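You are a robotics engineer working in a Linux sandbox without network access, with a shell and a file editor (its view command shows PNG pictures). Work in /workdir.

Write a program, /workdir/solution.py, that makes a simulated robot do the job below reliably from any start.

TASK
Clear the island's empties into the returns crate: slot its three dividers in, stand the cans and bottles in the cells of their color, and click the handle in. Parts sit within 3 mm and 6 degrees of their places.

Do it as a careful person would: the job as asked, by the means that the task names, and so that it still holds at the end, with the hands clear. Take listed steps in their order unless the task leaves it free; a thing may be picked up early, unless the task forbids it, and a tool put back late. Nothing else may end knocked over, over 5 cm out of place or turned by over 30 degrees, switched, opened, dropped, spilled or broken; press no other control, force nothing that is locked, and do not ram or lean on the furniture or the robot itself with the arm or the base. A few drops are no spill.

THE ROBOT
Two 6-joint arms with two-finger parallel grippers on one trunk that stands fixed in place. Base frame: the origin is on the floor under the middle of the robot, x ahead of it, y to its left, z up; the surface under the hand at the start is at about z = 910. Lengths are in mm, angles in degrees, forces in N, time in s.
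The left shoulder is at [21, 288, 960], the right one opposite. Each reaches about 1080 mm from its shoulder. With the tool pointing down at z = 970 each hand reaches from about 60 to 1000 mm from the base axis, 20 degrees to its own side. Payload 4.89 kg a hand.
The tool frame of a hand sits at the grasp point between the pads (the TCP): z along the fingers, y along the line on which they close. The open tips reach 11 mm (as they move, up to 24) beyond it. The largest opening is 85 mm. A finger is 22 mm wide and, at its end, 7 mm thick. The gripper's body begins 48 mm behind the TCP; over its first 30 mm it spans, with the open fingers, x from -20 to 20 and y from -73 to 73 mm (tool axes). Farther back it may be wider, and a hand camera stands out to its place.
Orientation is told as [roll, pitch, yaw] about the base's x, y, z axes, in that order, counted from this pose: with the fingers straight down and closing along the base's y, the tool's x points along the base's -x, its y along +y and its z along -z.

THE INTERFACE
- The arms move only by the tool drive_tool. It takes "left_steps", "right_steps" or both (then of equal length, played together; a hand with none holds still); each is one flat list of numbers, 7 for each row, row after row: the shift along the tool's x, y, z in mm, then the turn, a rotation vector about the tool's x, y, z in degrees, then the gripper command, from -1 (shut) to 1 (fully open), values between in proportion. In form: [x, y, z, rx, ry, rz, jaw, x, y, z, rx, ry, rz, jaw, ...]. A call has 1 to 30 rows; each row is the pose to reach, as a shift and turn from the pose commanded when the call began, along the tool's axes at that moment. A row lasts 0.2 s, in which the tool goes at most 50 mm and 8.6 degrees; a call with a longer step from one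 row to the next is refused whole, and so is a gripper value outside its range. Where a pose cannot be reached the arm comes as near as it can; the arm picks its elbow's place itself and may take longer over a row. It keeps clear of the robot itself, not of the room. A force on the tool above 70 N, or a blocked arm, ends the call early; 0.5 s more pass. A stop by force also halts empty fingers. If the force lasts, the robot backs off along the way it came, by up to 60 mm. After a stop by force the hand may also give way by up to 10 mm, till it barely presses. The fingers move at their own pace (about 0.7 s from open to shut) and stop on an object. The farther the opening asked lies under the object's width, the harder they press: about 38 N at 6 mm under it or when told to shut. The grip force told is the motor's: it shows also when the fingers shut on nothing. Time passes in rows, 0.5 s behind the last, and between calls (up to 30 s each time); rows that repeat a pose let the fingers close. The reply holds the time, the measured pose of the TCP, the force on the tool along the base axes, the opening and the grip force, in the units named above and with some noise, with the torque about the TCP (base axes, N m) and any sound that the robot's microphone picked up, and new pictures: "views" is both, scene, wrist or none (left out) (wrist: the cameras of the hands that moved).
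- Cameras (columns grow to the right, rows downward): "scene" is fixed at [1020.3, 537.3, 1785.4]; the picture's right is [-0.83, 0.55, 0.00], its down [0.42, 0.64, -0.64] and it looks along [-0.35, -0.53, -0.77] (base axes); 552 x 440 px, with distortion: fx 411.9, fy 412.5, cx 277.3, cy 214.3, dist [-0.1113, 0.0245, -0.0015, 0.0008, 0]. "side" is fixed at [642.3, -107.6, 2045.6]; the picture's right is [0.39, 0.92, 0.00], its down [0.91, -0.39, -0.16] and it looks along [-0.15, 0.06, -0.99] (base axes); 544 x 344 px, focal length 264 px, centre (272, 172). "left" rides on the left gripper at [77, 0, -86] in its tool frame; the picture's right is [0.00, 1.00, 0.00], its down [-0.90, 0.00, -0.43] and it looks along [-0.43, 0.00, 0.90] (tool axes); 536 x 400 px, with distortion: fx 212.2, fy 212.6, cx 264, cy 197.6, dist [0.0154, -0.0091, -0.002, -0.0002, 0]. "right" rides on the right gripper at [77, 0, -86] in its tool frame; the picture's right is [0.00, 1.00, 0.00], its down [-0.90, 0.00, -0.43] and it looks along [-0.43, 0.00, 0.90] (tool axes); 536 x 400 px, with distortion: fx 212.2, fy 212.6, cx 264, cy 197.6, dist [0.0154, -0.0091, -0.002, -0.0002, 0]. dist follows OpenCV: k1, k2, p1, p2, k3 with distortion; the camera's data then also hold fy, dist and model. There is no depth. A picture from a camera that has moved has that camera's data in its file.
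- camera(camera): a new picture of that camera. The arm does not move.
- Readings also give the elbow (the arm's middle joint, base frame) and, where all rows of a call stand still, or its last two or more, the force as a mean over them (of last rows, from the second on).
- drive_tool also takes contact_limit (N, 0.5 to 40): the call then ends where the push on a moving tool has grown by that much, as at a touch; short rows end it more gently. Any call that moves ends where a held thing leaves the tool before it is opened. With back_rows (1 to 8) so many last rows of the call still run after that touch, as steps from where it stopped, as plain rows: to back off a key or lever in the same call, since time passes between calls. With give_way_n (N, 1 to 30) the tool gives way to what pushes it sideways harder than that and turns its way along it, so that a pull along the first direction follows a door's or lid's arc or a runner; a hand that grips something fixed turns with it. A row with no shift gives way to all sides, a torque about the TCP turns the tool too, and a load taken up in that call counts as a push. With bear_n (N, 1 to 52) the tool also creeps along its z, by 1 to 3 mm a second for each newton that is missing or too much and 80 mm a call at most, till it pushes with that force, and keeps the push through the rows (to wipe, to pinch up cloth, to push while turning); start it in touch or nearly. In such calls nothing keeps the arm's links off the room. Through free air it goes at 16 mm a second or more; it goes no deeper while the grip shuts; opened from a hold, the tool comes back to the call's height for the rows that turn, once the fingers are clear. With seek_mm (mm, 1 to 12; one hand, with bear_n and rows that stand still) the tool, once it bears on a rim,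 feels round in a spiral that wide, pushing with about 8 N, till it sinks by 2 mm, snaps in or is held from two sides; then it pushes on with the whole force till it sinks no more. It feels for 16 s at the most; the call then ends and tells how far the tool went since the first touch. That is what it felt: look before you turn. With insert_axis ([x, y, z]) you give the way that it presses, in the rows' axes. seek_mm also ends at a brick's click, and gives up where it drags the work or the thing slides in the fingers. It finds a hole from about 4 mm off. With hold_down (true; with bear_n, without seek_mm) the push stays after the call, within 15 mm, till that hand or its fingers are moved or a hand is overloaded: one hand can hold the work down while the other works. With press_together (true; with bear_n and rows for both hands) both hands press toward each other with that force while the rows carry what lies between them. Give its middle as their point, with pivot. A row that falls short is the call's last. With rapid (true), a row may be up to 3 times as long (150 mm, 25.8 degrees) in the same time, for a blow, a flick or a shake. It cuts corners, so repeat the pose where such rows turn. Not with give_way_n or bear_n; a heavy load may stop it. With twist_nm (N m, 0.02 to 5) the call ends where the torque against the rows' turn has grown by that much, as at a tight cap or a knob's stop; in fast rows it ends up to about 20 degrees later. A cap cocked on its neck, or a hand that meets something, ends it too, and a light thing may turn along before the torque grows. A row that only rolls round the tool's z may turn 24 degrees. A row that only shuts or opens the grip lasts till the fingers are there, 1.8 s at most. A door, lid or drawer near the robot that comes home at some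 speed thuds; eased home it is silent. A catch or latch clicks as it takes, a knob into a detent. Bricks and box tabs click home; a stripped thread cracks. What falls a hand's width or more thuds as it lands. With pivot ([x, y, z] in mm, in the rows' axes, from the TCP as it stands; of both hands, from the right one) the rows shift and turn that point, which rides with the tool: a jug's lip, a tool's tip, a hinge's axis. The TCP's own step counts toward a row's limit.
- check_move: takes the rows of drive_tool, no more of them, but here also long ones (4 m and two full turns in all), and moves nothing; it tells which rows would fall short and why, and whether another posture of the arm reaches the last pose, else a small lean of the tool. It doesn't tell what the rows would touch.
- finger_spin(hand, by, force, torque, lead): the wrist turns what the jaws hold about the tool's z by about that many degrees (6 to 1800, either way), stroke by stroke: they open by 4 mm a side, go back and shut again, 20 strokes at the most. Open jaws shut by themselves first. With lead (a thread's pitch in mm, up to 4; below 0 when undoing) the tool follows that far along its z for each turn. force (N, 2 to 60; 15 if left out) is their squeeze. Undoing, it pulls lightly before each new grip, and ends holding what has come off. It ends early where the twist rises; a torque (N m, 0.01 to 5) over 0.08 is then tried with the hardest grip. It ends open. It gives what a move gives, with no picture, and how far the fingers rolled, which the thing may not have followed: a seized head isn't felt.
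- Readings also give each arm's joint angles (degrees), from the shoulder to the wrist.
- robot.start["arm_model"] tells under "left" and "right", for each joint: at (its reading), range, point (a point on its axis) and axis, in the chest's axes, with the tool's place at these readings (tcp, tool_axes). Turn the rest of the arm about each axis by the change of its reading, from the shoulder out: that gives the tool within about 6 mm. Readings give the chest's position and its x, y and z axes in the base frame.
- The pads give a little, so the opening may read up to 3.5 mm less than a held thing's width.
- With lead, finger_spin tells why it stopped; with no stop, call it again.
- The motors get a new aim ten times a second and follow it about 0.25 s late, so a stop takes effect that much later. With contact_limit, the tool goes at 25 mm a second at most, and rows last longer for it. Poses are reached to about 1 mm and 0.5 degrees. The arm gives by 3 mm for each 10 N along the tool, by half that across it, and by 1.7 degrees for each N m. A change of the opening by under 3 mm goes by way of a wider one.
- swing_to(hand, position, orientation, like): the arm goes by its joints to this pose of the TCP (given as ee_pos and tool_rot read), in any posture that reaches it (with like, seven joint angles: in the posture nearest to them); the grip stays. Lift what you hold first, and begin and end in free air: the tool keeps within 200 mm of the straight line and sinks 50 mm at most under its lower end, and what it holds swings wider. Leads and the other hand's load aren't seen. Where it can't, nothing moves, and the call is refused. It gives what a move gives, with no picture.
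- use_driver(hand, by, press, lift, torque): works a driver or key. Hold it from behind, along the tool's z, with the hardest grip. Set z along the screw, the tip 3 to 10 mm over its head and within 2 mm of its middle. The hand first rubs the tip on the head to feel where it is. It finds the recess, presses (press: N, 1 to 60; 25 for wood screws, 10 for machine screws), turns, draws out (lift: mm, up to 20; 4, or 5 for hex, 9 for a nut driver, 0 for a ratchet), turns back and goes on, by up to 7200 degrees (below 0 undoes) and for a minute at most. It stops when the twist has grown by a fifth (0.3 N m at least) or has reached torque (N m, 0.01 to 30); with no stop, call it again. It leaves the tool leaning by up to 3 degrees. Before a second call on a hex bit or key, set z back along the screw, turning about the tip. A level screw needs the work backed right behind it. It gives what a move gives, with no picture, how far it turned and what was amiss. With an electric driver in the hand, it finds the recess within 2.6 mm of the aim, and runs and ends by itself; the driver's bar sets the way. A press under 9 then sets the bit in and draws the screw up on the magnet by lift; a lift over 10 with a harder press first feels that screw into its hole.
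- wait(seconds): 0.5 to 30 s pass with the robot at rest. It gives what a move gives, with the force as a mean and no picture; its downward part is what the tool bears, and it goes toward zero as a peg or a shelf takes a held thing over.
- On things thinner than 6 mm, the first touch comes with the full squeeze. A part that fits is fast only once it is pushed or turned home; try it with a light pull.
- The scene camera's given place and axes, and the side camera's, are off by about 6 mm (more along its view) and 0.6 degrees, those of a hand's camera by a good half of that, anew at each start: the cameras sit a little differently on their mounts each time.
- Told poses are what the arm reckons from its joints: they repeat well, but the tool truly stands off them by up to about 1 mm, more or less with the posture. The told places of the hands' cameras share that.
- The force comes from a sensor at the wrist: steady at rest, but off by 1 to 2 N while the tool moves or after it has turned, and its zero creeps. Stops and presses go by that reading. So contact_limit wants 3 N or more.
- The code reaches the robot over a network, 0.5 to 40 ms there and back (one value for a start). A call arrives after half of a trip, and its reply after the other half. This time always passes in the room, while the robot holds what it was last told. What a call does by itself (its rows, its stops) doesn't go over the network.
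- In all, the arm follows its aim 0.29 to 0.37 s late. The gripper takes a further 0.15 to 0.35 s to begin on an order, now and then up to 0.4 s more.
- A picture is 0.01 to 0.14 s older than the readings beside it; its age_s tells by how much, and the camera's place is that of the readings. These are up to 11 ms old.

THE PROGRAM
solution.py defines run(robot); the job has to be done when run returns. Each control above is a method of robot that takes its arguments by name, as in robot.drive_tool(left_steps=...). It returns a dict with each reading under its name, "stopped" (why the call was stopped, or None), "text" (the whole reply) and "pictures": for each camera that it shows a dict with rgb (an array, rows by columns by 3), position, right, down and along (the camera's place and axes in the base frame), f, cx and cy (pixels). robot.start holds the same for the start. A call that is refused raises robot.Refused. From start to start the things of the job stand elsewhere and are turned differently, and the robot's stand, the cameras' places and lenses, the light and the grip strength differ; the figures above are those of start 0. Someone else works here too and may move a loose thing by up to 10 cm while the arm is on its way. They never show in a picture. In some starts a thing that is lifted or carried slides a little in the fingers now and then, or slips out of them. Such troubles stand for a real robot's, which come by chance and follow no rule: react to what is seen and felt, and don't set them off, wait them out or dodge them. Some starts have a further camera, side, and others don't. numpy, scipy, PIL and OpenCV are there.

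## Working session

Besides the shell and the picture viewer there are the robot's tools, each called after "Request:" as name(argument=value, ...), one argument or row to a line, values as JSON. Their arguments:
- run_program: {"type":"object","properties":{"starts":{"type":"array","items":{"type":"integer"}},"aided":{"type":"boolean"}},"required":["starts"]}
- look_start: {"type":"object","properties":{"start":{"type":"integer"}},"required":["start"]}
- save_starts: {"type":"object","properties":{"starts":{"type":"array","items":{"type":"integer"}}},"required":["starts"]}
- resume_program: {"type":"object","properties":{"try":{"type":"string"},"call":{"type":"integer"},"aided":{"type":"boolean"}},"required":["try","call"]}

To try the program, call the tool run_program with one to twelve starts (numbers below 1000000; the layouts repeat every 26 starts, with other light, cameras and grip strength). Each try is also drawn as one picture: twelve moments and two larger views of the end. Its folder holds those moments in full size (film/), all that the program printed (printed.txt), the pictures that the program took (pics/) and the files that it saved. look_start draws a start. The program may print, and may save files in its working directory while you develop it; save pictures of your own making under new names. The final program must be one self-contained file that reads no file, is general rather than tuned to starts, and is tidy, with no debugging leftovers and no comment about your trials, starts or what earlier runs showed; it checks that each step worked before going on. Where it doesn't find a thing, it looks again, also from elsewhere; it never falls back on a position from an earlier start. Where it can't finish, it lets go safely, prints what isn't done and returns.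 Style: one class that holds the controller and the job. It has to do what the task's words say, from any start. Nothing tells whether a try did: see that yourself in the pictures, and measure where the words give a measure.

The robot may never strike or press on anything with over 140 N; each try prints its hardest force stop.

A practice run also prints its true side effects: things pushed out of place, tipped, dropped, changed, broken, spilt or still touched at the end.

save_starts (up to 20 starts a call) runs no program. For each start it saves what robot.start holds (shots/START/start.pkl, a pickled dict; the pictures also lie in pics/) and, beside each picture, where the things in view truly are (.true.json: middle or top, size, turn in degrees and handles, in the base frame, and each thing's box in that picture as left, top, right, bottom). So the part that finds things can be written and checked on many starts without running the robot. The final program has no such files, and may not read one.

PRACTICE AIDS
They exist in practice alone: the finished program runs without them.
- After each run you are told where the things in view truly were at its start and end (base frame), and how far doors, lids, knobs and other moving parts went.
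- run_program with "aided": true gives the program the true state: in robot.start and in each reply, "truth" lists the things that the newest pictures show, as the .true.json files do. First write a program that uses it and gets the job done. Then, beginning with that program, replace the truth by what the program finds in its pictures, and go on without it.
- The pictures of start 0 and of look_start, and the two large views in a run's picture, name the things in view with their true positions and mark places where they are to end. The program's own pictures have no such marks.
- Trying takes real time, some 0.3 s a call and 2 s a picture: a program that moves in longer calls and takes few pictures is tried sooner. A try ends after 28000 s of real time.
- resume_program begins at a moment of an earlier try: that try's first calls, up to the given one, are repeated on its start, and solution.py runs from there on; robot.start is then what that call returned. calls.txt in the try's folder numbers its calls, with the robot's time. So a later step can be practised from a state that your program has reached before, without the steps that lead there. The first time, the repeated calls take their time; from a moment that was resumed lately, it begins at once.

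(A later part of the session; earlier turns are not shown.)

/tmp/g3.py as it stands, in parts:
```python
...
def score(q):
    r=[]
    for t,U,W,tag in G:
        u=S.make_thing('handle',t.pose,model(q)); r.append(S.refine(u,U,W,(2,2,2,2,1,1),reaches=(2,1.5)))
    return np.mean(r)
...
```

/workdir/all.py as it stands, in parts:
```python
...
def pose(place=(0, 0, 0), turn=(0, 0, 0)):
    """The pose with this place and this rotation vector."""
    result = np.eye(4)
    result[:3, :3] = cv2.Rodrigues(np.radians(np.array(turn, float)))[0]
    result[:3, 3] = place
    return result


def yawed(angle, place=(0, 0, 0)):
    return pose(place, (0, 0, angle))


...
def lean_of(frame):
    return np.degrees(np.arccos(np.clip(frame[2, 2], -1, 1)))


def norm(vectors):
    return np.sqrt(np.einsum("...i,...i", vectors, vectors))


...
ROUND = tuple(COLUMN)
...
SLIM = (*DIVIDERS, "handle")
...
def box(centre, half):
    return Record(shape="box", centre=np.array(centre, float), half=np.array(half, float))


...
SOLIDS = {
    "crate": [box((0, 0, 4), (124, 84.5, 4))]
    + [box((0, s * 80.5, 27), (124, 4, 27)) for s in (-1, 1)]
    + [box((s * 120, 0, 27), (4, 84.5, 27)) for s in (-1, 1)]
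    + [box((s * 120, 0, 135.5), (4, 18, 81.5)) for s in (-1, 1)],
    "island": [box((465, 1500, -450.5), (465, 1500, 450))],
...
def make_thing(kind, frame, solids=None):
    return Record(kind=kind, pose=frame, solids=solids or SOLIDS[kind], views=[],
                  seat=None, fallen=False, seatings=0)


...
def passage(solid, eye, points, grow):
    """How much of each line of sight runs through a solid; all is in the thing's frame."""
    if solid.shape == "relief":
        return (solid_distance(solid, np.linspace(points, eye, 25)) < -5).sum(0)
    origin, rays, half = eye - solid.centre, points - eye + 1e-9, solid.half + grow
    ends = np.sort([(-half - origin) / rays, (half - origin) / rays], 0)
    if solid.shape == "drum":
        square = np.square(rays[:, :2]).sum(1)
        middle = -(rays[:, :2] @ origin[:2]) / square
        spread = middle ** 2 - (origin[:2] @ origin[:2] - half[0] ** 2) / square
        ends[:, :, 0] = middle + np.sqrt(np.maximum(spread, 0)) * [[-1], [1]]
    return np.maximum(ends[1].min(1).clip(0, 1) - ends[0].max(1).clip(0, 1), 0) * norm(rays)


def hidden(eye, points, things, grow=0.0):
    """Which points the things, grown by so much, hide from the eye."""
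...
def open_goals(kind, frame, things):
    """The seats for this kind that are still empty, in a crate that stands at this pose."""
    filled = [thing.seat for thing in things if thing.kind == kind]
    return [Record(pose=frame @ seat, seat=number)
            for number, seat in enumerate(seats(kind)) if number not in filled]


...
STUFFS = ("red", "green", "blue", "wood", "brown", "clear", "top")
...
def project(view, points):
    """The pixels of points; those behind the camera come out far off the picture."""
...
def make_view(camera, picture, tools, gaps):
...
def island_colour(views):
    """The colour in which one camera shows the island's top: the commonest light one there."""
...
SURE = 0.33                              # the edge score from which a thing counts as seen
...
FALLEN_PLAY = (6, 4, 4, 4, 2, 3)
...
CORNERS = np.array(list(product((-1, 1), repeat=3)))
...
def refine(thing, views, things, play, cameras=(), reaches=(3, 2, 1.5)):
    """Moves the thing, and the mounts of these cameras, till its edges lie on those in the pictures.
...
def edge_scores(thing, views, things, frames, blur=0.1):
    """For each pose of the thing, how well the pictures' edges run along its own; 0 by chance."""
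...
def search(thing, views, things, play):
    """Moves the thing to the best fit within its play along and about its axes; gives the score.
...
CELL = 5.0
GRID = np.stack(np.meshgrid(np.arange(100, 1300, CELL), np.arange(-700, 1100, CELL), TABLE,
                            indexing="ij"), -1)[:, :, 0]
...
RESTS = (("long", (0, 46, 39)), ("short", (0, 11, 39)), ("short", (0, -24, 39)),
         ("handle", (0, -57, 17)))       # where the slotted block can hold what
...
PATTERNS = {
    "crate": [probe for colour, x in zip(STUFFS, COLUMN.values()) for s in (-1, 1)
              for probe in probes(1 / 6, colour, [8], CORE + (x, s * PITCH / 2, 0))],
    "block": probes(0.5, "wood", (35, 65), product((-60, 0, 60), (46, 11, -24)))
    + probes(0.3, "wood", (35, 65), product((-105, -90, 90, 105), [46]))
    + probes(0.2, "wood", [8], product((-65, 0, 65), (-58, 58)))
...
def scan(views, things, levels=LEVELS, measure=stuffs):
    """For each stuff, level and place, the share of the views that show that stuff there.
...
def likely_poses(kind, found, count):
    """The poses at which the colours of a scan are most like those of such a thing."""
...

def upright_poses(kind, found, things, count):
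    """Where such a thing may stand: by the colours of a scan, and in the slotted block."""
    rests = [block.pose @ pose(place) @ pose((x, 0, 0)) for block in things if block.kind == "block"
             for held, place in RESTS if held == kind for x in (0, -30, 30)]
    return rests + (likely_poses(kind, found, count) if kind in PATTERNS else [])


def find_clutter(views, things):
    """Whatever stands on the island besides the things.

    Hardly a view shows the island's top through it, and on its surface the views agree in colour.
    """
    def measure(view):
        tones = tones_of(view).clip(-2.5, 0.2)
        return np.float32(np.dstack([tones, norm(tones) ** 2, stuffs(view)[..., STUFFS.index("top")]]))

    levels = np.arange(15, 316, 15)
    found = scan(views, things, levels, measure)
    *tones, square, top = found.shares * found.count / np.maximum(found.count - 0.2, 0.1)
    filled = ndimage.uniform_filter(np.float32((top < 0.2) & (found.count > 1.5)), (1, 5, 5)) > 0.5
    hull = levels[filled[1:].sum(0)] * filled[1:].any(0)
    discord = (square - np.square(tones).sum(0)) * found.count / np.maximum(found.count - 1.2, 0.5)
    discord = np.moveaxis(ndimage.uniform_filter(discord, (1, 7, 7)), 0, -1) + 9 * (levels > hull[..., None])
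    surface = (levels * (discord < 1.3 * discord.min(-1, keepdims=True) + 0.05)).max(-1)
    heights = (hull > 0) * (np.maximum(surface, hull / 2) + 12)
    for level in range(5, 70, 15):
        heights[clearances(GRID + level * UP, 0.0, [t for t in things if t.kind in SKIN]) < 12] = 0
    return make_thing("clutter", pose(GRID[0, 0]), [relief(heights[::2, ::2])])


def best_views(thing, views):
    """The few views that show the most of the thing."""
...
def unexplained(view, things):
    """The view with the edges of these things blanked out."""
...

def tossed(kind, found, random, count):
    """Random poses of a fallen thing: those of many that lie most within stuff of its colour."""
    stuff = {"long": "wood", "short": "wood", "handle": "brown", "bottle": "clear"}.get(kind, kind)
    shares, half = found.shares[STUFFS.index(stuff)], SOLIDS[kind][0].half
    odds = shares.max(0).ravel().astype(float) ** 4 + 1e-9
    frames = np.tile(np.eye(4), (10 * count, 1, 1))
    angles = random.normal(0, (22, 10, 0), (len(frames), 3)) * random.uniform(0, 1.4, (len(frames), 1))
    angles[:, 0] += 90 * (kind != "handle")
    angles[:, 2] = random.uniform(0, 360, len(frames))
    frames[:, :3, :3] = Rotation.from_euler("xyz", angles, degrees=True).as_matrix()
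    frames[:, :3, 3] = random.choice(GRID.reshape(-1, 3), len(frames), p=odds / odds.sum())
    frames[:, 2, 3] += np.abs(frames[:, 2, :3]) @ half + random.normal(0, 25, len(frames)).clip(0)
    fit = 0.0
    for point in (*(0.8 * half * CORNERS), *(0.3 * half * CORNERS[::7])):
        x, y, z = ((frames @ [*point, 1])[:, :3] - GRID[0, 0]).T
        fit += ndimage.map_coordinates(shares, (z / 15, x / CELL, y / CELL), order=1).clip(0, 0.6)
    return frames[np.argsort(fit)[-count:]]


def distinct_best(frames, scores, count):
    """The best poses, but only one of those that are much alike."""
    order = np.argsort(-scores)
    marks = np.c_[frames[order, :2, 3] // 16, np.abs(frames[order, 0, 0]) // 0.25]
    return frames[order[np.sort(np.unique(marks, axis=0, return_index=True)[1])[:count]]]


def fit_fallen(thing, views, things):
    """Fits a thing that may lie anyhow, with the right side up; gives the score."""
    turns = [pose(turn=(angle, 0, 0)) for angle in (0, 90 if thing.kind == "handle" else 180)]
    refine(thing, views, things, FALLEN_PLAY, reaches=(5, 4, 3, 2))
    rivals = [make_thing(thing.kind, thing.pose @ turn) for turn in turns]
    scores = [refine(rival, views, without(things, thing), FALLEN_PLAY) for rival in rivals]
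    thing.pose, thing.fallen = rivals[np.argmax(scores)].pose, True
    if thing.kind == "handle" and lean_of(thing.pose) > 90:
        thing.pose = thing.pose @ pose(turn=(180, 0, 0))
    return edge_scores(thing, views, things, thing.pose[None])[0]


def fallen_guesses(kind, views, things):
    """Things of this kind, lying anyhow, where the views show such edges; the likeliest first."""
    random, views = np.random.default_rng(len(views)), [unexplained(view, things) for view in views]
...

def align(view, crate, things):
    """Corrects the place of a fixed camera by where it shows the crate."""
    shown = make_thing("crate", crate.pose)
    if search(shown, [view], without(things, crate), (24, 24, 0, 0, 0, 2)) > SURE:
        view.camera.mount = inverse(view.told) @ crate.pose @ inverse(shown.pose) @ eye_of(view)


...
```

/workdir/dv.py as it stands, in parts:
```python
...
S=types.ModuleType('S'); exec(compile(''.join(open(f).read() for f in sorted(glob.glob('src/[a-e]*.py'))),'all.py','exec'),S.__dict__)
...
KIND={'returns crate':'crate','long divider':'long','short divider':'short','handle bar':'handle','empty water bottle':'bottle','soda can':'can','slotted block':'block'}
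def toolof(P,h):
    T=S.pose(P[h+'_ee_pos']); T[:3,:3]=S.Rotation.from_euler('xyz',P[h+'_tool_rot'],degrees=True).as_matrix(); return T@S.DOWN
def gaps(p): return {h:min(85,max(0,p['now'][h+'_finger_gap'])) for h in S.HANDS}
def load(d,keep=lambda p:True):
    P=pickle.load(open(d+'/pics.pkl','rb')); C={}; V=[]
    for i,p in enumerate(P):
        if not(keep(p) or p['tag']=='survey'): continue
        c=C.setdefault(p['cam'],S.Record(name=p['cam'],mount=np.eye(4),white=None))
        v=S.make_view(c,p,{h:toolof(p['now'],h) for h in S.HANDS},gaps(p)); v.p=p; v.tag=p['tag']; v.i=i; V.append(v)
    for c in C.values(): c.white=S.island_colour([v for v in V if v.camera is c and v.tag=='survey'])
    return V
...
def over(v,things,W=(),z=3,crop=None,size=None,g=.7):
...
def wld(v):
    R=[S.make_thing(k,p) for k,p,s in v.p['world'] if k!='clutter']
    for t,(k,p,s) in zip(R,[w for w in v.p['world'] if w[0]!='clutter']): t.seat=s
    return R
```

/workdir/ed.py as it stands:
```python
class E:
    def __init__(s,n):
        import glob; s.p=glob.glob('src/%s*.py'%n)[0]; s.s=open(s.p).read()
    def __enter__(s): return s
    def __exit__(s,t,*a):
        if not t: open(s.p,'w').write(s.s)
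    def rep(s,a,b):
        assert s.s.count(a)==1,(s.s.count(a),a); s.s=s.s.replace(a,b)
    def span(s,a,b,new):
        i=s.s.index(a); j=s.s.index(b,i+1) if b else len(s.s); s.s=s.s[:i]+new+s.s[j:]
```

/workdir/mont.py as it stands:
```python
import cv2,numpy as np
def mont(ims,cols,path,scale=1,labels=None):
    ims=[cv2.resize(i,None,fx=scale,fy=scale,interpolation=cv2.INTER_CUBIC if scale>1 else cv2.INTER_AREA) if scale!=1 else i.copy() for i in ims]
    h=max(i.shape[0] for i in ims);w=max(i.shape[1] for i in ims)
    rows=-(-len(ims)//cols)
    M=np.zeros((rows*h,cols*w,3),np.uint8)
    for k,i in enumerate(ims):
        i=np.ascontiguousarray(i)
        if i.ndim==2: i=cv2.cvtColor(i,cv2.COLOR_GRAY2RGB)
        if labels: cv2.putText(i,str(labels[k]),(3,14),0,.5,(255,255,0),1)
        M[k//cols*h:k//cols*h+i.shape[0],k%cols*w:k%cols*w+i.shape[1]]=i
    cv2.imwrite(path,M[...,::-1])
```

View /workdir/v/a.png

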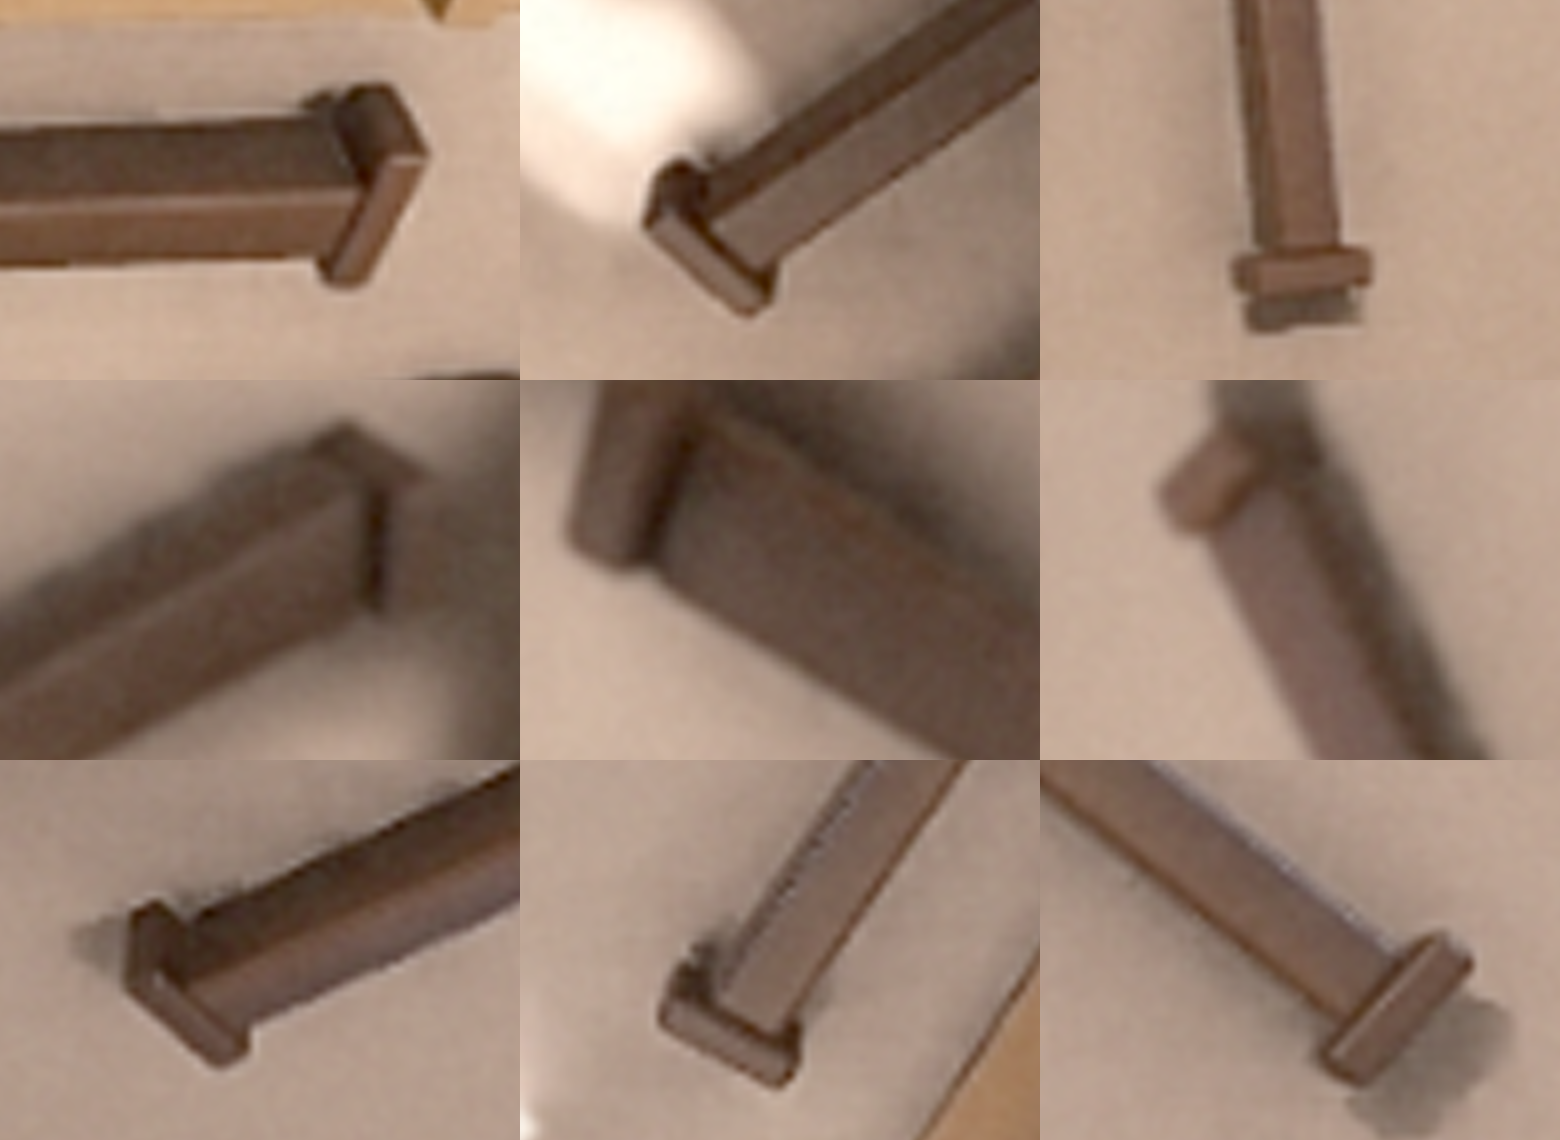

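```bash
cd /workdir && cat > cut.py <<'E'
# cut the big pickles of run 013 into look_again episodes
import pickle,glob,os,numpy as np,sys
os.makedirs('eps',exist_ok=True)
for d in sorted(glob.glob('runs/%s_start*'%sys.argv[1])):
    P=pickle.load(open(d+'/pics.pkl','rb')); n=0; i=0; surv=[p for p in P if p['tag']=='survey']; seen=set()
    while i<len(P):
        if P[i]['tag']=='again' and P[i]['cam']=='scene':
            j=i+1
            while j<len(P) and P[j]['tag'] in('again','hunt') and P[j]['cam']!='scene': j+=1
            T={}
            for p in P[i:j]:
                for t in p['truth']: T[(t['name'],tuple(np.round(np.array(t['centre'])/8)))]=t
            key=(tuple(sorted(T)),tuple(np.round([p for p in P[i:j] if p['cam']=='left'][1]['now']['left_ee_pos'],-1)))
            if key not in seen and any(p['tag']=='hunt' for p in P[i:j]):
                seen.add(key); pickle.dump(surv+P[i:j],open('eps/%s_%s_%03d.pkl'%(sys.argv[1],d.split('start')[1],i),'wb')); n+=1
            i=j
        else: i+=1
    print(d,len(P),n)
E
python3 cut.py 013; du -sh eps; df -h . | tail -1
cat >> dv.py <<'E'
def load3(f):
    P=pickle.load(open(f,'rb')); C={}; V=[]
    for i,p in enumerate(P):
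        c=C.setdefault(p['cam'],S.Record(name=p['cam'],mount=np.eye(4),white=None)); c.mount=p['mount']
        v=S.make_view(c,p,{h:toolof(p['now'],h) for h in S.HANDS},gaps(p)); v.p=p; v.tag=p['tag']; v.i=i; V.append(v)
    for c in C.values(): c.white=S.island_colour([v for v in V if v.camera is c and v.tag=='survey'])
    return [v for v in V if v.tag=='again'],[v for v in V if v.tag=='hunt']
def truths(V):
    T=[]
    for v in V:
        for t in v.p['truth']:
            if not any(u['name']==t['name'] and S.norm(np.array(u['centre'])-t['centre'])<4 for u in T): T.append(t)
    return T
def lost(V,W):
    "true things that the world lacks"
    R=[]
    for t in truths(V):
        k=KIND.get(t['name'])
        if k and k not in('crate','block') and not any((w.kind==k or k=='can' and w.kind in S.CANS) and S.norm(w.pose[:3,3]-t['centre'])<14 for w in W): R.append((k,t))
    return R
E
cat > m2.py <<'E'
from dv import *
for f in sorted(glob.glob('eps/*.pkl')):
    A,H=load3(f); W=wld(H[0])
    print(f[8:-4],len(A),len(H),' | '.join('%s %d,%d,%d y%d t%d'%(k,*t['centre'],t['yaw'],t['tilt']) for k,t in lost(A,W)))
E
python3 m2.py
```

```text
runs/013_start0 103 3
runs/013_start1 130 4
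runs/013_start11 302 16
runs/013_start12 228 4
runs/013_start2 481 16
runs/013_start3 180 5
runs/013_start4 202 10
runs/013_start5 106 5
runs/013_start7 80 3
runs/013_start9 56 2
1.2G	eps
/dev/vda        252G  8.1G   74G  10% /
0_022 8 9 short 586,10,912 y101 t90
0_043 8 12 short 586,10,912 y101 t90
0_063 8 12 short 586,10,912 y101 t90
11_028 8 3 short 612,-183,941 y113 t0
11_048 8 3 handle 812,-258,921 y115 t90
11_060 8 3 handle 818,-255,921 y117 t90
11_084 8 3 handle 828,-250,921 y114 t90
11_096 8 3 handle 837,-246,921 y118 t90
11_108 8 3 handle 849,-239,921 y118 t90
11_120 8 3 handle 850,-239,921 y118 t90
11_144 8 3 handle 864,-231,921 y122 t90
11_156 8 3 handle 866,-229,921 y122 t90
11_168 8 3 handle 869,-228,921 y122 t90
11_180 8 3 handle 871,-226,921 y122 t90
11_192 8 3 handle 882,-219,921 y122 t90
11_204 8 3 handle 886,-217,921 y122 t90
11_216 8 3 handle 888,-215,921 y123 t90
11_257 8 3 handle 892,-212,921 y122 t90
11_268 8 9 handle 892,-212,921 y122 t90
12_023 8 9 short 760,-152,965 y97 t0
12_042 8 9 short 760,-152,965 y97 t0
12_061 8 9 short 760,-152,965 y97 t0
12_115 8 9 short 760,-152,965 y97 t0
1_022 8 9 short 567,-40,912 y99 t90
1_043 8 9 short 567,-40,912 y99 t90
1_068 8 3 handle 764,136,919 y93 t180
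1_079 8 9 handle 764,136,919 y93 t180
2_018 8 6 long 586,61,960 y107 t95 | can 470,-40,942 y-37 t90
2_039 8 12 short 535,-42,941 y50 t0 | can 470,-40,942 y-37 t90
2_063 8 15 short 535,-42,941 y50 t0 | can 470,-40,942 y-37 t90
2_091 8 6 can 470,-40,942 y-37 t90 | handle 778,93,921 y98 t90
2_106 8 6 can 470,-40,942 y-37 t90 | handle 779,93,921 y98 t90
2_121 8 6 can 470,-40,942 y-37 t90 | handle 771,20,921 y98 t90
2_136 8 6 can 470,-40,942 y-37 t90 | handle 773,20,921 y98 t90
2_151 8 6 can 470,-40,942 y-37 t90 | handle 774,20,921 y99 t90
2_181 8 6 can 470,-40,942 y-37 t90 | handle 777,21,921 y99 t90
2_196 8 6 can 470,-40,942 y-37 t90 | handle 779,21,921 y99 t90
2_211 8 6 can 470,-40,942 y-37 t90 | handle 784,22,921 y99 t90
2_226 8 6 can 470,-40,942 y-37 t90 | handle 788,23,921 y100 t90
2_241 8 6 can 470,-40,942 y-37 t90 | handle 793,24,921 y99 t90
2_256 8 6 can 470,-40,942 y-37 t90 | handle 795,24,921 y99 t90
2_306 8 6 can 470,-40,942 y-37 t90 | handle 798,25,921 y100 t90
2_321 8 9 can 470,-40,942 y-37 t90 | handle 797,24,921 y99 t90
3_018 8 9 long 631,-46,917 y111 t92 | bottle 499,-77,941 y-114 t90 | bottle 413,-212,941 y-52 t90
3_042 8 12 short 759,-167,949 y69 t0 | bottle 499,-77,941 y-114 t90 | bottle 413,-212,941 y-52 t90
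3_066 8 12 short 759,-167,949 y69 t0 | bottle 499,-77,941 y-114 t90 | bottle 413,-212,941 y-52 t90
3_091 8 6 bottle 499,-77,941 y-114 t90 | bottle 413,-212,941 y-52 t90 | handle 833,-182,919 y-97 t0
3_106 8 6 bottle 499,-77,941 y-114 t90 | bottle 413,-212,941 y-52 t90 | handle 833,-182,919 y-97 t0
4_018 8 3 long 671,-158,936 y77 t90
4_036 8 9 short 773,-164,938 y93 t90
4_057 8 9 short 769,-164,938 y92 t93
4_081 8 2 handle 749,-38,962 y84 t11
4_091 8 3 handle 749,-38,962 y84 t11
4_103 8 9 handle 749,-38,962 y84 t11
4_121 8 9 handle 749,-38,962 y84 t11
4_138 8 2 handle 749,-38,962 y84 t11
4_148 8 9 handle 749,-38,962 y84 t11
4_185 8 9 handle 749,-38,962 y84 t11
5_018 8 3 long 676,-168,957 y104 t37
5_033 8 3 long 676,-168,957 y104 t37
5_049 8 9 short 620,-116,941 y104 t0
5_070 8 9 short 620,-116,941 y104 t0
5_092 8 3 handle 879,-89,919 y-80 t0
7_018 8 3 long 546,-9,912 y85 t90
7_029 8 9 long 546,-9,912 y85 t90
7_046 8 9 long 546,-9,912 y85 t90
9_022 8 3 short 712,-284,949 y114 t0
9_042 8 3 handle 824,-352,919 y112 t0
```

```bash
cd /workdir && cd eps && rm 013_11_{084,096,120,156,168,180,204,216,257}.pkl 013_2_{106,136,151,181,196,226,241,256,306}.pkl 013_4_{081,138,148,185}.pkl 013_12_{061,115}.pkl && cd .. && cat > m3.py <<'E'
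from dv import *
cases=[]
for n in '11_048 11_060 11_108 11_192 1_068 2_091 2_121 2_211 3_091 5_092 9_042'.split():
    A,H=load3('eps/013_%s.pkl'%n); W=wld(H[0]); t=[t for k,t in lost(A,W) if k=='handle'][0]
    T=S.yawed(t['yaw'],t['centre'])@S.pose(turn=(t['tilt'],0,0))
    cases.append((H[:3],W,T))
def model(w,h,fw,fh,a,b): return [S.box((0,0,0),(a,w,h))]+[S.box((s*(a+b)/2,0,0),((b-a)/2,fw,fh)) for s in(-1,1)]
for par in [(6,7.5,11,9,125,132),(6,9,11,9,125,132),(5.5,8.5,10.5,8.5,125,132),(5.5,8.5,10.5,8.5,126,132),(5.5,8,10.5,8,126,132),(5.7,8.7,10.7,8.7,126,132),(5.7,8.7,10.7,8.7,125.5,131.5),(5,8,10.5,8,126,132)]:
    R=[]
    for H,W,T in cases:
        th=S.make_thing('handle',T,model(*par)); a=S.refine(th,H,W,(3,3,3,0,1,2)); s=S.edge_scores(th,H,W,th.pose[None])[0]
        t2=S.make_thing('handle',T@S.pose(turn=(90,0,0)),model(*par)); a2=S.refine(t2,H,W,(3,3,3,0,1,2),reaches=(4,3,2,1.5)); s2=S.edge_scores(t2,H,W,t2.pose[None])[0]
        R.append((a,s,a2,s2,th.pose[2,3]-T[2,3]))
    R=np.array(R); print(par,R.mean(0),'minmargin',(R[:,0]-R[:,2]).min().round(2),(R[:,1]-R[:,3]).min().round(2))
E
python3 m3.py
```

```text
(6, 7.5, 11, 9, 125, 132) [0.46 0.71 0.37 0.55 0.04] minmargin 0.05 0.07
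(6, 9, 11, 9, 125, 132) [ 0.52  0.74  0.38  0.54 -1.47] minmargin 0.07 0.08
(5.5, 8.5, 10.5, 8.5, 125, 132) [ 0.55  0.74  0.36  0.52 -0.37] minmargin 0.12 0.11
(5.5, 8.5, 10.5, 8.5, 126, 132) [ 0.55  0.75  0.36  0.53 -0.46] minmargin 0.09 0.1
(5.5, 8, 10.5, 8, 126, 132) [0.53 0.74 0.36 0.54 0.02] minmargin 0.1 0.08
(5.7, 8.7, 10.7, 8.7, 126, 132) [ 0.54  0.75  0.37  0.54 -0.83] minmargin 0.09 0.08
(5.7, 8.7, 10.7, 8.7, 125.5, 131.5) [ 0.55  0.75  0.37  0.54 -0.67] minmargin 0.11 0.1
(5, 8, 10.5, 8, 126, 132) [0.52 0.73 0.37 0.51 0.39] minmargin 0.1 0.04
```

```bash
cd /workdir && python3 - <<'E'
import sys; sys.path.insert(0,'.')
from ed import E
with E('a') as e:
    e.rep('''[box((0, 0, 0), (125, 6, 7.5))] + [box((s * 128.5, 0, 0), (3.5, 11, 9)) for s in (-1, 1)],''','''[box((0, 0, 0), (125.5, 5.5, 8.5))]
    + [box((s * 128.6, 0, 0), (3.1, 10.5, 8.5)) for s in (-1, 1)],''')
with E('b') as e:
    e.rep('(15, 17.5) if kind','(18, 17.5) if kind')
E
cat > m4.py <<'E'
from dv import *
ims=[]
for n in '0_022 1_022 2_039 3_042 4_036 5_049 12_023'.split():
    A,H=load3('eps/013_%s.pkl'%n); W=wld(H[0]); t=[t for k,t in lost(A,W) if k=='short'][0]
    t0=time.time(); G=S.fallen_guesses('short',A,W)
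    best=None
    for r in (t['tilt'],-t['tilt']):
        T=S.yawed(t['yaw'],t['centre'])@S.pose(turn=(r,0,0)); th=S.make_thing('short',T); s=S.edge_scores(th,S.best_views(th,A),W,T[None])[0]
        if not best or s>best[0]: best=(s,th)
    U=[S.unexplained(v,W) for v in A]
    print(n,'%.0fs'%(time.time()-t0),'true',t['centre'],t['tilt'],'%.2f'%best[0],[round(S.edge_scores(best[1],U,[],best[1].pose[None],b)[0],2) for b in(4,2,1)])
    for g in G: print('    ',g.pose[:3,3].round(),round(S.lean_of(g.pose)),'%.2f'%S.edge_scores(g,S.best_views(g,A),W,g.pose[None])[0],[round(S.edge_scores(g,U,[],g.pose[None],b)[0],2) for b in(4,2,1)])
    B=S.best_views(best[1],A)
    ims.append(np.hstack([over(v,[best[1]],W,3,t['centre'],(390,220)) for v in B]))
cv2.imwrite('v/a.png',np.vstack(ims)[...,::-1])
E
python3 m4.py 2>&1 | sed 's/np.float64//g'
```

```text
0_022 22s true [586.0, 10.0, 912.0] 90 0.53 [(0.18), (0.3), (0.39)]
     [684. 123. 914.] 150 0.46 [(0.33), (0.39), (0.41)]
     [663.  98. 944.] 139 0.46 [(0.3), (0.38), (0.43)]
     [663. 109. 949.] 142 0.42 [(0.31), (0.38), (0.42)]
1_022 22s true [567.0, -40.0, 912.0] 90 0.57 [(0.23), (0.37), (0.47)]
     [610. 190. 932.] 30 0.18 [(0.28), (0.35), (0.38)]
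     [603. 196. 945.] 36 0.25 [(0.27), (0.35), (0.41)]
     [609. 157. 938.] 39 0.27 [(0.29), (0.37), (0.41)]
2_039 21s true [535.0, -42.0, 941.0] 0 0.61 [(0.33), (0.42), (0.51)]
     [668. 234. 929.] 55 0.49 [(0.2), (0.25), (0.27)]
     [628. 225. 921.] 159 0.53 [(0.34), (0.39), (0.42)]
     [628. 225. 921.] 160 0.53 [(0.34), (0.4), (0.42)]
3_042 21s true [759.0, -167.0, 949.0] 0 0.59 [(0.22), (0.29), (0.33)]
     [732. 158. 926.] 145 0.52 [(0.32), (0.41), (0.46)]
     [730. 156. 929.] 141 0.52 [(0.32), (0.41), (0.47)]
     [770. 193. 930.] 57 0.30 [(0.13), (0.22), (0.29)]
4_036 21s true [773.0, -164.0, 938.0] 90 0.64 [(0.26), (0.35), (0.43)]
     [694. 149. 928.] 31 0.56 [(0.34), (0.4), (0.43)]
     [693. 143. 927.] 28 0.58 [(0.35), (0.42), (0.46)]
     [687. 144. 939.] 27 0.54 [(0.34), (0.41), (0.45)]
5_049 22s true [620.0, -116.0, 941.0] 0 0.66 [(0.37), (0.48), (0.56)]
     [ 619. -119.  937.] 7 0.61 [(0.36), (0.48), (0.53)]
     [ 621. -119.  937.] 4 0.61 [(0.36), (0.48), (0.54)]
     [678. 100. 918.] 36 0.47 [(0.33), (0.41), (0.46)]
12_023 24s true [760.0, -152.0, 965.0] 0 0.59 [(0.26), (0.36), (0.41)]
     [664. 155. 931.] 39 0.43 [(0.29), (0.36), (0.41)]
     [662. 160. 934.] 34 0.40 [(0.31), (0.38), (0.43)]
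     [665. 189. 933.] 43 0.37 [(0.28), (0.35), (0.41)]
```

View /workdir/v/a.png

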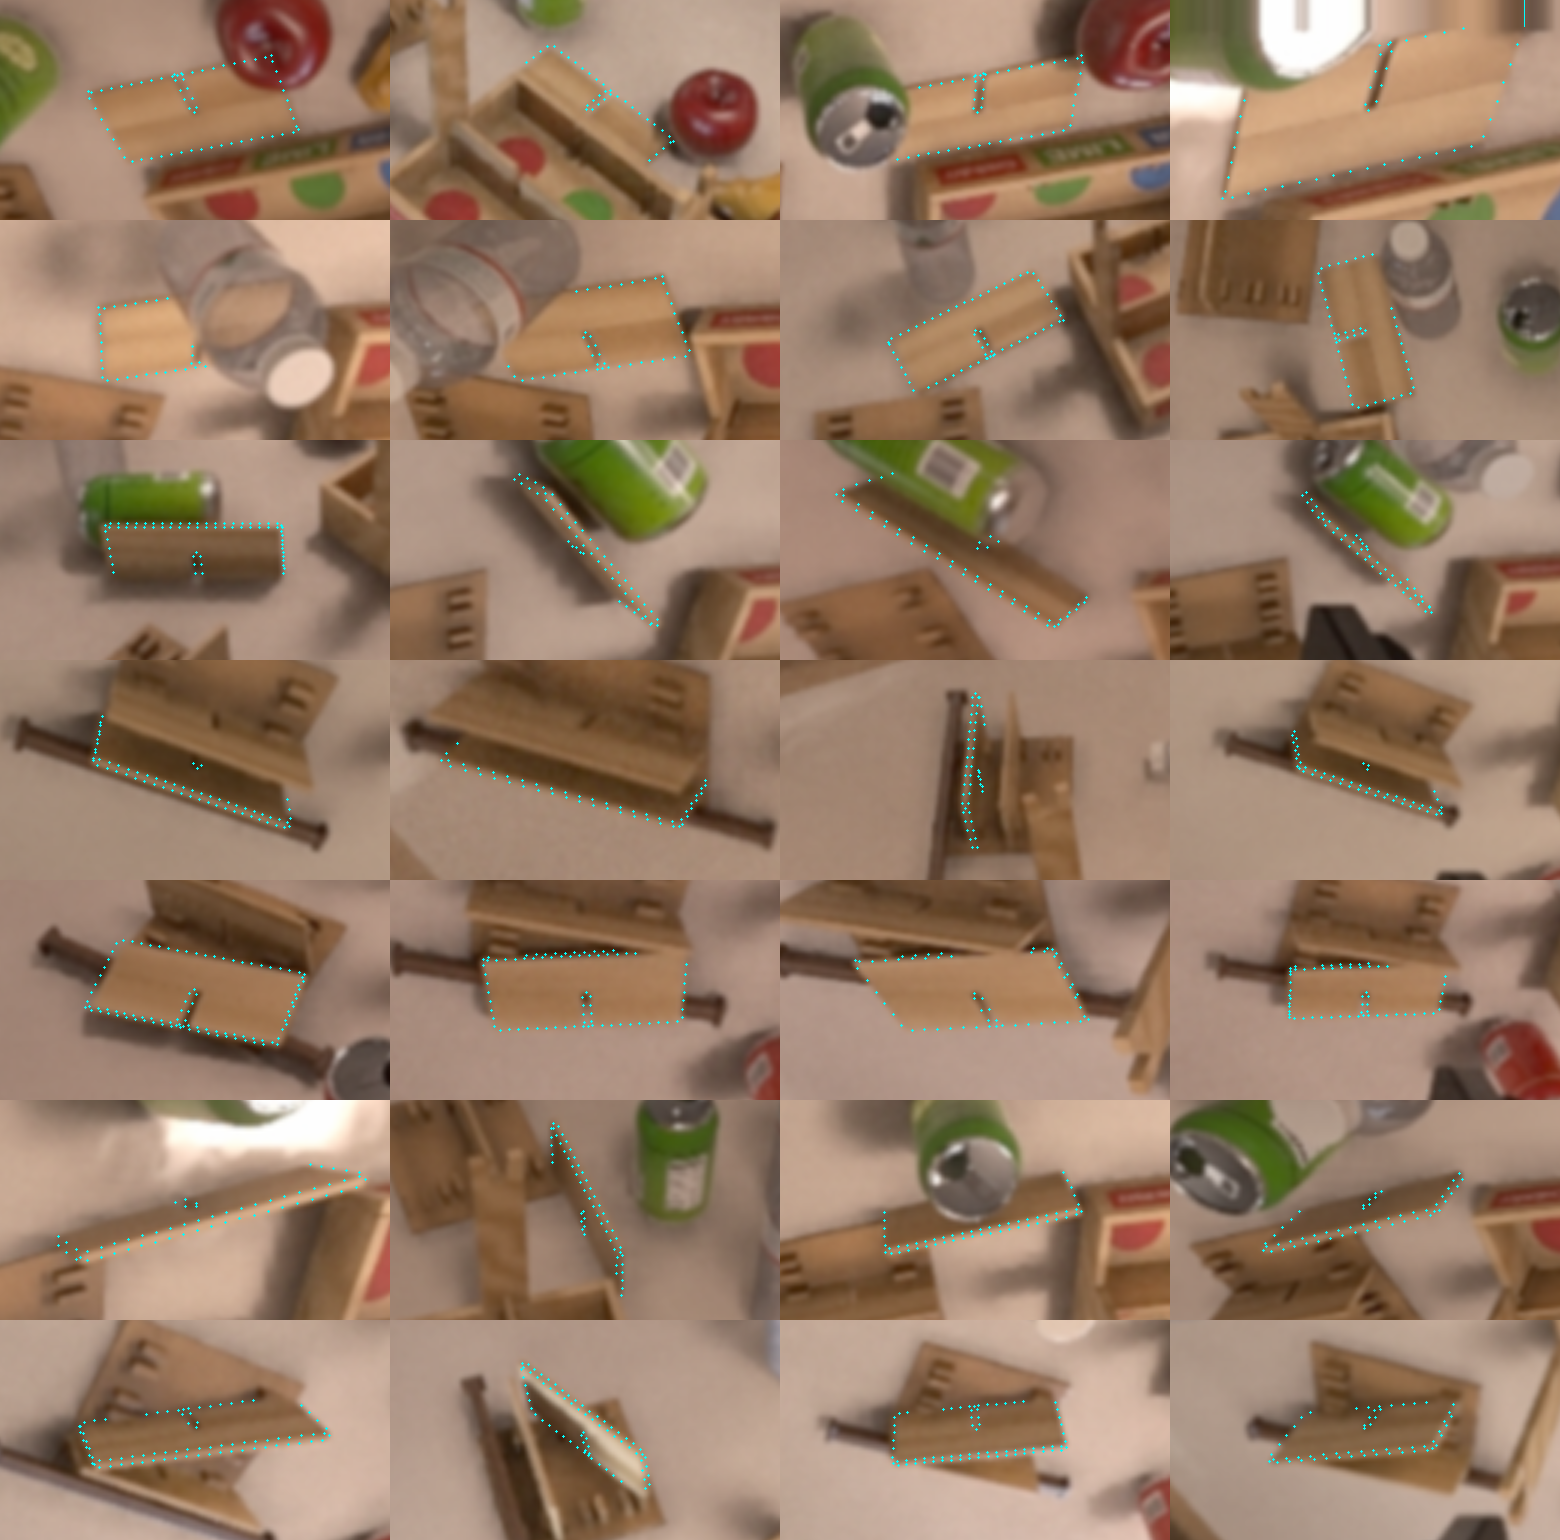

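```bash
cd /workdir && python3 - <<'E'
import sys; sys.path.insert(0,'.')
from ed import E
with E('a') as e:
    e.rep('''        middle = -(rays[:, :2] @ origin[:2]) / square
        spread = middle ** 2 - (origin[:2] @ origin[:2] - half[0] ** 2) / square
''','''        middle = -(rays * origin)[:, :2].sum(1) / square
        spread = middle ** 2 - (norm(origin[..., :2]) ** 2 - half[0] ** 2) / square
''')
with E('d_l') as e:
    e.span('def upright_poses','def find_clutter','''def upright_poses(kind, found, things, count):
    """Where such a thing may stand: by the colours of a scan, and in the slotted block."""
    rests = [block.pose @ pose(place) @ pose((x, 0, 0)) for block in things if block.kind == "block"
             for held, place in RESTS if held == kind for x in (0, -30, 30)]
    return rests + (likely_poses(kind, found, count) if kind in PATTERNS else [])


''')
    e.span('def tossed','def align','''def tossed(kind, found, random, count):
    """Random poses of a fallen thing: those of many that lie most within stuff of its colour."""
    stuff = {"long": "wood", "short": "wood", "handle": "brown", "bottle": "clear"}.get(kind, kind)
    shares, half = found.shares[STUFFS.index(stuff)], SOLIDS[kind][0].half
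    odds = shares.max(0).ravel().astype(float) ** 4 + 1e-9
    frames = np.tile(np.eye(4), (10 * count, 1, 1))
    angles = random.normal(0, (22, 10, 0), (len(frames), 3)) * random.uniform(0, 1.4, (len(frames), 1))
    angles[:, 0] += random.choice((0, 90) if kind in SLIM else (90,), len(frames))
    angles[:, 2] = random.uniform(0, 360, len(frames))
    frames[:, :3, :3] = Rotation.from_euler("xyz", angles, degrees=True).as_matrix()
    frames[:, :3, 3] = random.choice(GRID.reshape(-1, 3), len(frames), p=odds / odds.sum())
    frames[:, 2, 3] += np.abs(frames[:, 2, :3]) @ half + random.normal(0, 25, len(frames)).clip(0)
    fit = 0.0
    for point in (*(0.8 * half * CORNERS), *(0.3 * half * CORNERS[::7])):
        x, y, z = ((frames @ [*point, 1])[:, :3] - GRID[0, 0]).T
        fit += ndimage.map_coordinates(shares, (z / 15, x / CELL, y / CELL), order=1).clip(0, 0.6)
    return frames[np.argsort(fit)[-count:]]


def possible(kind, frames, things):
    """Those of the poses in which such a thing doesn't cut through one of the things."""
    core = np.maximum(SOLIDS[kind][0].half - 4, 0) * (1, 0, 1)
    for ends in combinations(np.unique(core * CORNERS, axis=0), 2):
        frames = frames[~hidden(*((frames @ [*end, 1])[:, :3] for end in ends), things, -1.5)]
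    return frames


def distinct_best(frames, scores, count):
    """The best poses, but only one of those that are much alike."""
    order = np.argsort(-scores)
    marks = np.c_[frames[order, :2, 3] // 16, np.abs(frames[order, 0, 0]) // 0.25]
    return frames[order[np.sort(np.unique(marks, axis=0, return_index=True)[1])[:count]]]


def fit_fallen(thing, views, things):
    """Fits a thing that may lie anyhow, with the right side up; gives the score."""
    refine(thing, views, things, FALLEN_PLAY, reaches=(5, 4, 3, 2))
    roll = np.degrees(np.arctan2(*thing.pose[2, 1:3]))
    turns = np.arange(-60, 91, 30) - roll if thing.kind == "handle" else (0, 180)
    rivals = [make_thing(thing.kind, thing.pose @ pose(turn=(angle, 0, 0))) for angle in turns]
    play, scores = (2, 2, 20, 0, 0, 0) if thing.kind in ROUND else (30, 4, 4, 0, 0, 0), []
    for rival in rivals:
        search(rival, views, things, play)
        scores.append(refine(rival, views, things, FALLEN_PLAY))
    thing.pose, thing.fallen = rivals[np.argmax(scores)].pose, True
    return edge_scores(thing, views, things, thing.pose[None])[0]


def fallen_guesses(kind, views, things):
    """Things of this kind, lying anyhow, where the views show such edges; the likeliest first."""
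    random, views = np.random.default_rng(len(views)), [unexplained(view, things) for view in views]
    standing = [t for t in things if t.kind not in ("block", "crate")]
    frames = tossed(kind, scan(views, standing, np.arange(0, 121, 15)), random, 120000)
    model = make_thing(kind, frames[-1])
    for blur, count in ((4, 400), (3, 200), (3, 100), (2, 50), (2, 30), (1, 20), (1, 10)):
        frames = possible(kind, frames, things)
        scores = [edge_scores(model, views, [], part, blur)
                  for part in np.array_split(frames, len(frames) // 3000 + 1)]
        best = distinct_best(frames, np.concatenate(scores), count)
        nudges = random.normal(0, blur * np.array([1.5, 1, 1, 1.5, 0.7, 0.7]), (12000 // count, 6))
        frames = np.concatenate([best] + [best @ pose(nudge[:3], nudge[3:]) for nudge in nudges])
    upright = upright_poses(kind, scan(views, things), things, 3)
    upright += [goal.pose for crate in things if crate.kind == "crate"
                for goal in open_goals(kind, crate.pose, things)]
    guesses = [make_thing(kind, frame) for frame in (*best, *upright)]
    scores = [fit_fallen(guess, best_views(guess, views), things) for guess in guesses]
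    return [guesses[k] for k in np.argsort(scores)[::-1][:3] if scores[k] > 0.6 * SURE]


''')
E
cat > m4.py <<'E'
from dv import *
def axis(k): return 2 if k in S.ROUND else 0
for f in sorted(glob.glob('eps/*.pkl'))[int(sys.argv[1])::2]:
    A,H=load3(f); W=wld(H[0]); L=lost(A,W)
    for k in dict.fromkeys(k for k,t in L):
        if k not in sys.argv[2:]: continue
        T=[t for kk,t in L if kk==k]
        if k=='can': k='green'
        t0=time.time(); G=S.fallen_guesses(k,A,W); o=''
        for g in G:
            t=min(T,key=lambda t:S.norm(t['centre']-g.pose[:3,3])); d=S.norm(t['centre']-g.pose[:3,3])
            o+=' | d%3.0f lean%3.0f %.2f'%(d,S.lean_of(g.pose),S.edge_scores(g,S.best_views(g,A),W,g.pose[None])[0])
            if g is G[0] and d<40:
                C=max((H[i:i+3] for i in range(0,len(H),3)),key=lambda C:-sum(S.norm(S.project(v,g.pose[None,:3,3])[0]-(264,130)) for v in C))
                s=S.fit_fallen(g,C,W); o+=' -> d%.1f lean%3.0f %.2f'%(S.norm(t['centre']-g.pose[:3,3]),S.lean_of(g.pose),s)
        print(f[8:-4].ljust(6),k,'%.0fs'%(time.time()-t0),'t%3d'%T[0]['tilt'],o,flush=True)
E
(python3 m4.py 0 short long handle > o0.txt 2>&1 & python3 m4.py 1 short long handle > o1.txt 2>&1; wait); cat o0.txt o1.txt | sort -k2,2 -k1,1
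```

```text
Still running in the background as job /tmp/bash_jobs.1000/1e92df12b3f1 (pid 6603).
```

```bash
cd /workdir && cat o0.txt o1.txt | sort -k2,2 -k1,1; ps aux | grep m4.py | head -3; free -m
```

```text
1_068  handle 123s t180  | d  3 lean 67 0.73 -> d1.0 lean  0 0.75 | d  5 lean 91 0.72 | d  5 lean 89 0.72
1_079  handle 116s t180  | d  5 lean 97 0.72 -> d1.1 lean  1 0.77 | d  5 lean 84 0.72 | d  5 lean 96 0.72
2_091  handle 130s t 90  | d  3 lean 90 0.67 -> d1.8 lean 90 0.79 | d  4 lean 90 0.67 | d  4 lean 90 0.67
2_121  handle 123s t 90  | d  4 lean 89 0.65 -> d0.7 lean 89 0.77 | d  6 lean 42 0.67 | d  4 lean 89 0.65
2_211  handle 112s t 90  | d  4 lean 91 0.64 -> d0.7 lean 92 0.82 | d  4 lean 91 0.64 | d  4 lean 91 0.64
2_321  handle 105s t 90  | d 12 lean 89 0.61 -> d7.6 lean 87 0.62 | d 11 lean 88 0.58 | d  5 lean 70 0.59
3_091  handle 105s t  0  | d  8 lean 43 0.75 -> d2.0 lean  3 0.77 | d  8 lean 58 0.72 | d  8 lean 42 0.74
3_106  handle 105s t  0  | d  8 lean 61 0.74 -> d4.5 lean 99 0.64 | d  8 lean 61 0.73 | d  7 lean 61 0.73
2_018  long 52s t 95  | d  1 lean 94 0.68 -> d1.2 lean 95 0.74 | d  1 lean 94 0.68 | d  1 lean 94 0.68
3_018  long 42s t 92  | d  2 lean 97 0.70 -> d1.3 lean 92 0.76 | d  2 lean 97 0.70 | d  2 lean 97 0.70
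4_018  long 45s t 90  | d  2 lean 90 0.70 -> d0.7 lean 90 0.77 | d  2 lean 90 0.70 | d  2 lean 90 0.70
0_022  short 46s t 90  | d126 lean142 0.45 | d126 lean142 0.45 | d126 lean143 0.45
0_043  short 47s t 90  | d263 lean 47 0.54 | d270 lean135 0.48 | d280 lean 45 0.56
0_063  short 44s t 90  | d263 lean 40 0.39 | d362 lean 24 0.40 | d362 lean 24 0.39
1_022  short 47s t 90  | d  3 lean 91 0.56 -> d1.5 lean 91 0.63 | d230 lean142 0.21 | d232 lean 38 0.24
1_043  short 50s t 90  | d  3 lean 90 0.64 -> d1.4 lean 91 0.67 | d  3 lean 91 0.63 | d  2 lean 90 0.63
2_039  short 48s t  0  | d 12 lean 23 0.58 -> d11.9 lean 22 0.64 | d 12 lean157 0.53 | d250 lean 31 0.47
2_063  short 60s t  0  | d  5 lean  9 0.63 -> d0.8 lean  0 0.74 | d 12 lean 23 0.60 | d 12 lean 23 0.60
3_042  short 40s t  0  | d329 lean 36 0.52 | d318 lean 30 0.43 | d336 lean 64 0.29
3_066  short 45s t  0  | d 14 lean 11 0.61 -> d1.4 lean  4 0.78 | d  3 lean  2 0.66 | d 17 lean 16 0.56
4_036  short 50s t 90  | d327 lean 38 0.53 | d 26 lean 48 0.39 | d321 lean 37 0.52
11_048 handle 108s t 90  | d  3 lean 94 0.72 -> d1.5 lean 89 0.73 | d  3 lean 95 0.72 | d  3 lean 95 0.72
11_060 handle 122s t 90  | d  3 lean 85 0.71 -> d1.8 lean 91 0.71 | d  3 lean 85 0.71 | d  3 lean 85 0.71
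11_108 handle 104s t 90  | d  2 lean 85 0.68 -> d1.8 lean 92 0.76 | d  2 lean 85 0.68 | d  2 lean 85 0.68
11_144 handle 112s t 90  | d  2 lean 84 0.71 -> d2.1 lean 93 0.74 | d  2 lean 84 0.71 | d  2 lean 84 0.71
11_192 handle 107s t 90  | d  2 lean 97 0.71 -> d1.0 lean 87 0.74 | d  2 lean 97 0.71 | d  2 lean 83 0.71
11_268 handle 101s t 90  | d  2 lean 83 0.63 -> d1.1 lean 90 0.68 | d  1 lean 69 0.58 | d  2 lean 69 0.58
11_028 short 45s t  0  | d  5 lean  3 0.74 -> d1.2 lean  0 0.71 | d  5 lean  2 0.73 | d  5 lean  1 0.73
12_023 short 42s t  0  | d313 lean 35 0.39 | d331 lean 34 0.40 | d329 lean 33 0.41
12_042 short 42s t  0  | d322 lean 32 0.33 | d322 lean 29 0.50 | d320 lean 30 0.45
agent     6836  0.0  0.0   4320  2656 ?        S    06:21   0:00 grep m4.py
               total        used        free      shared  buff/cache   available
Mem:            3987         874        2790          13         557        3112
Swap:              0           0           0
```

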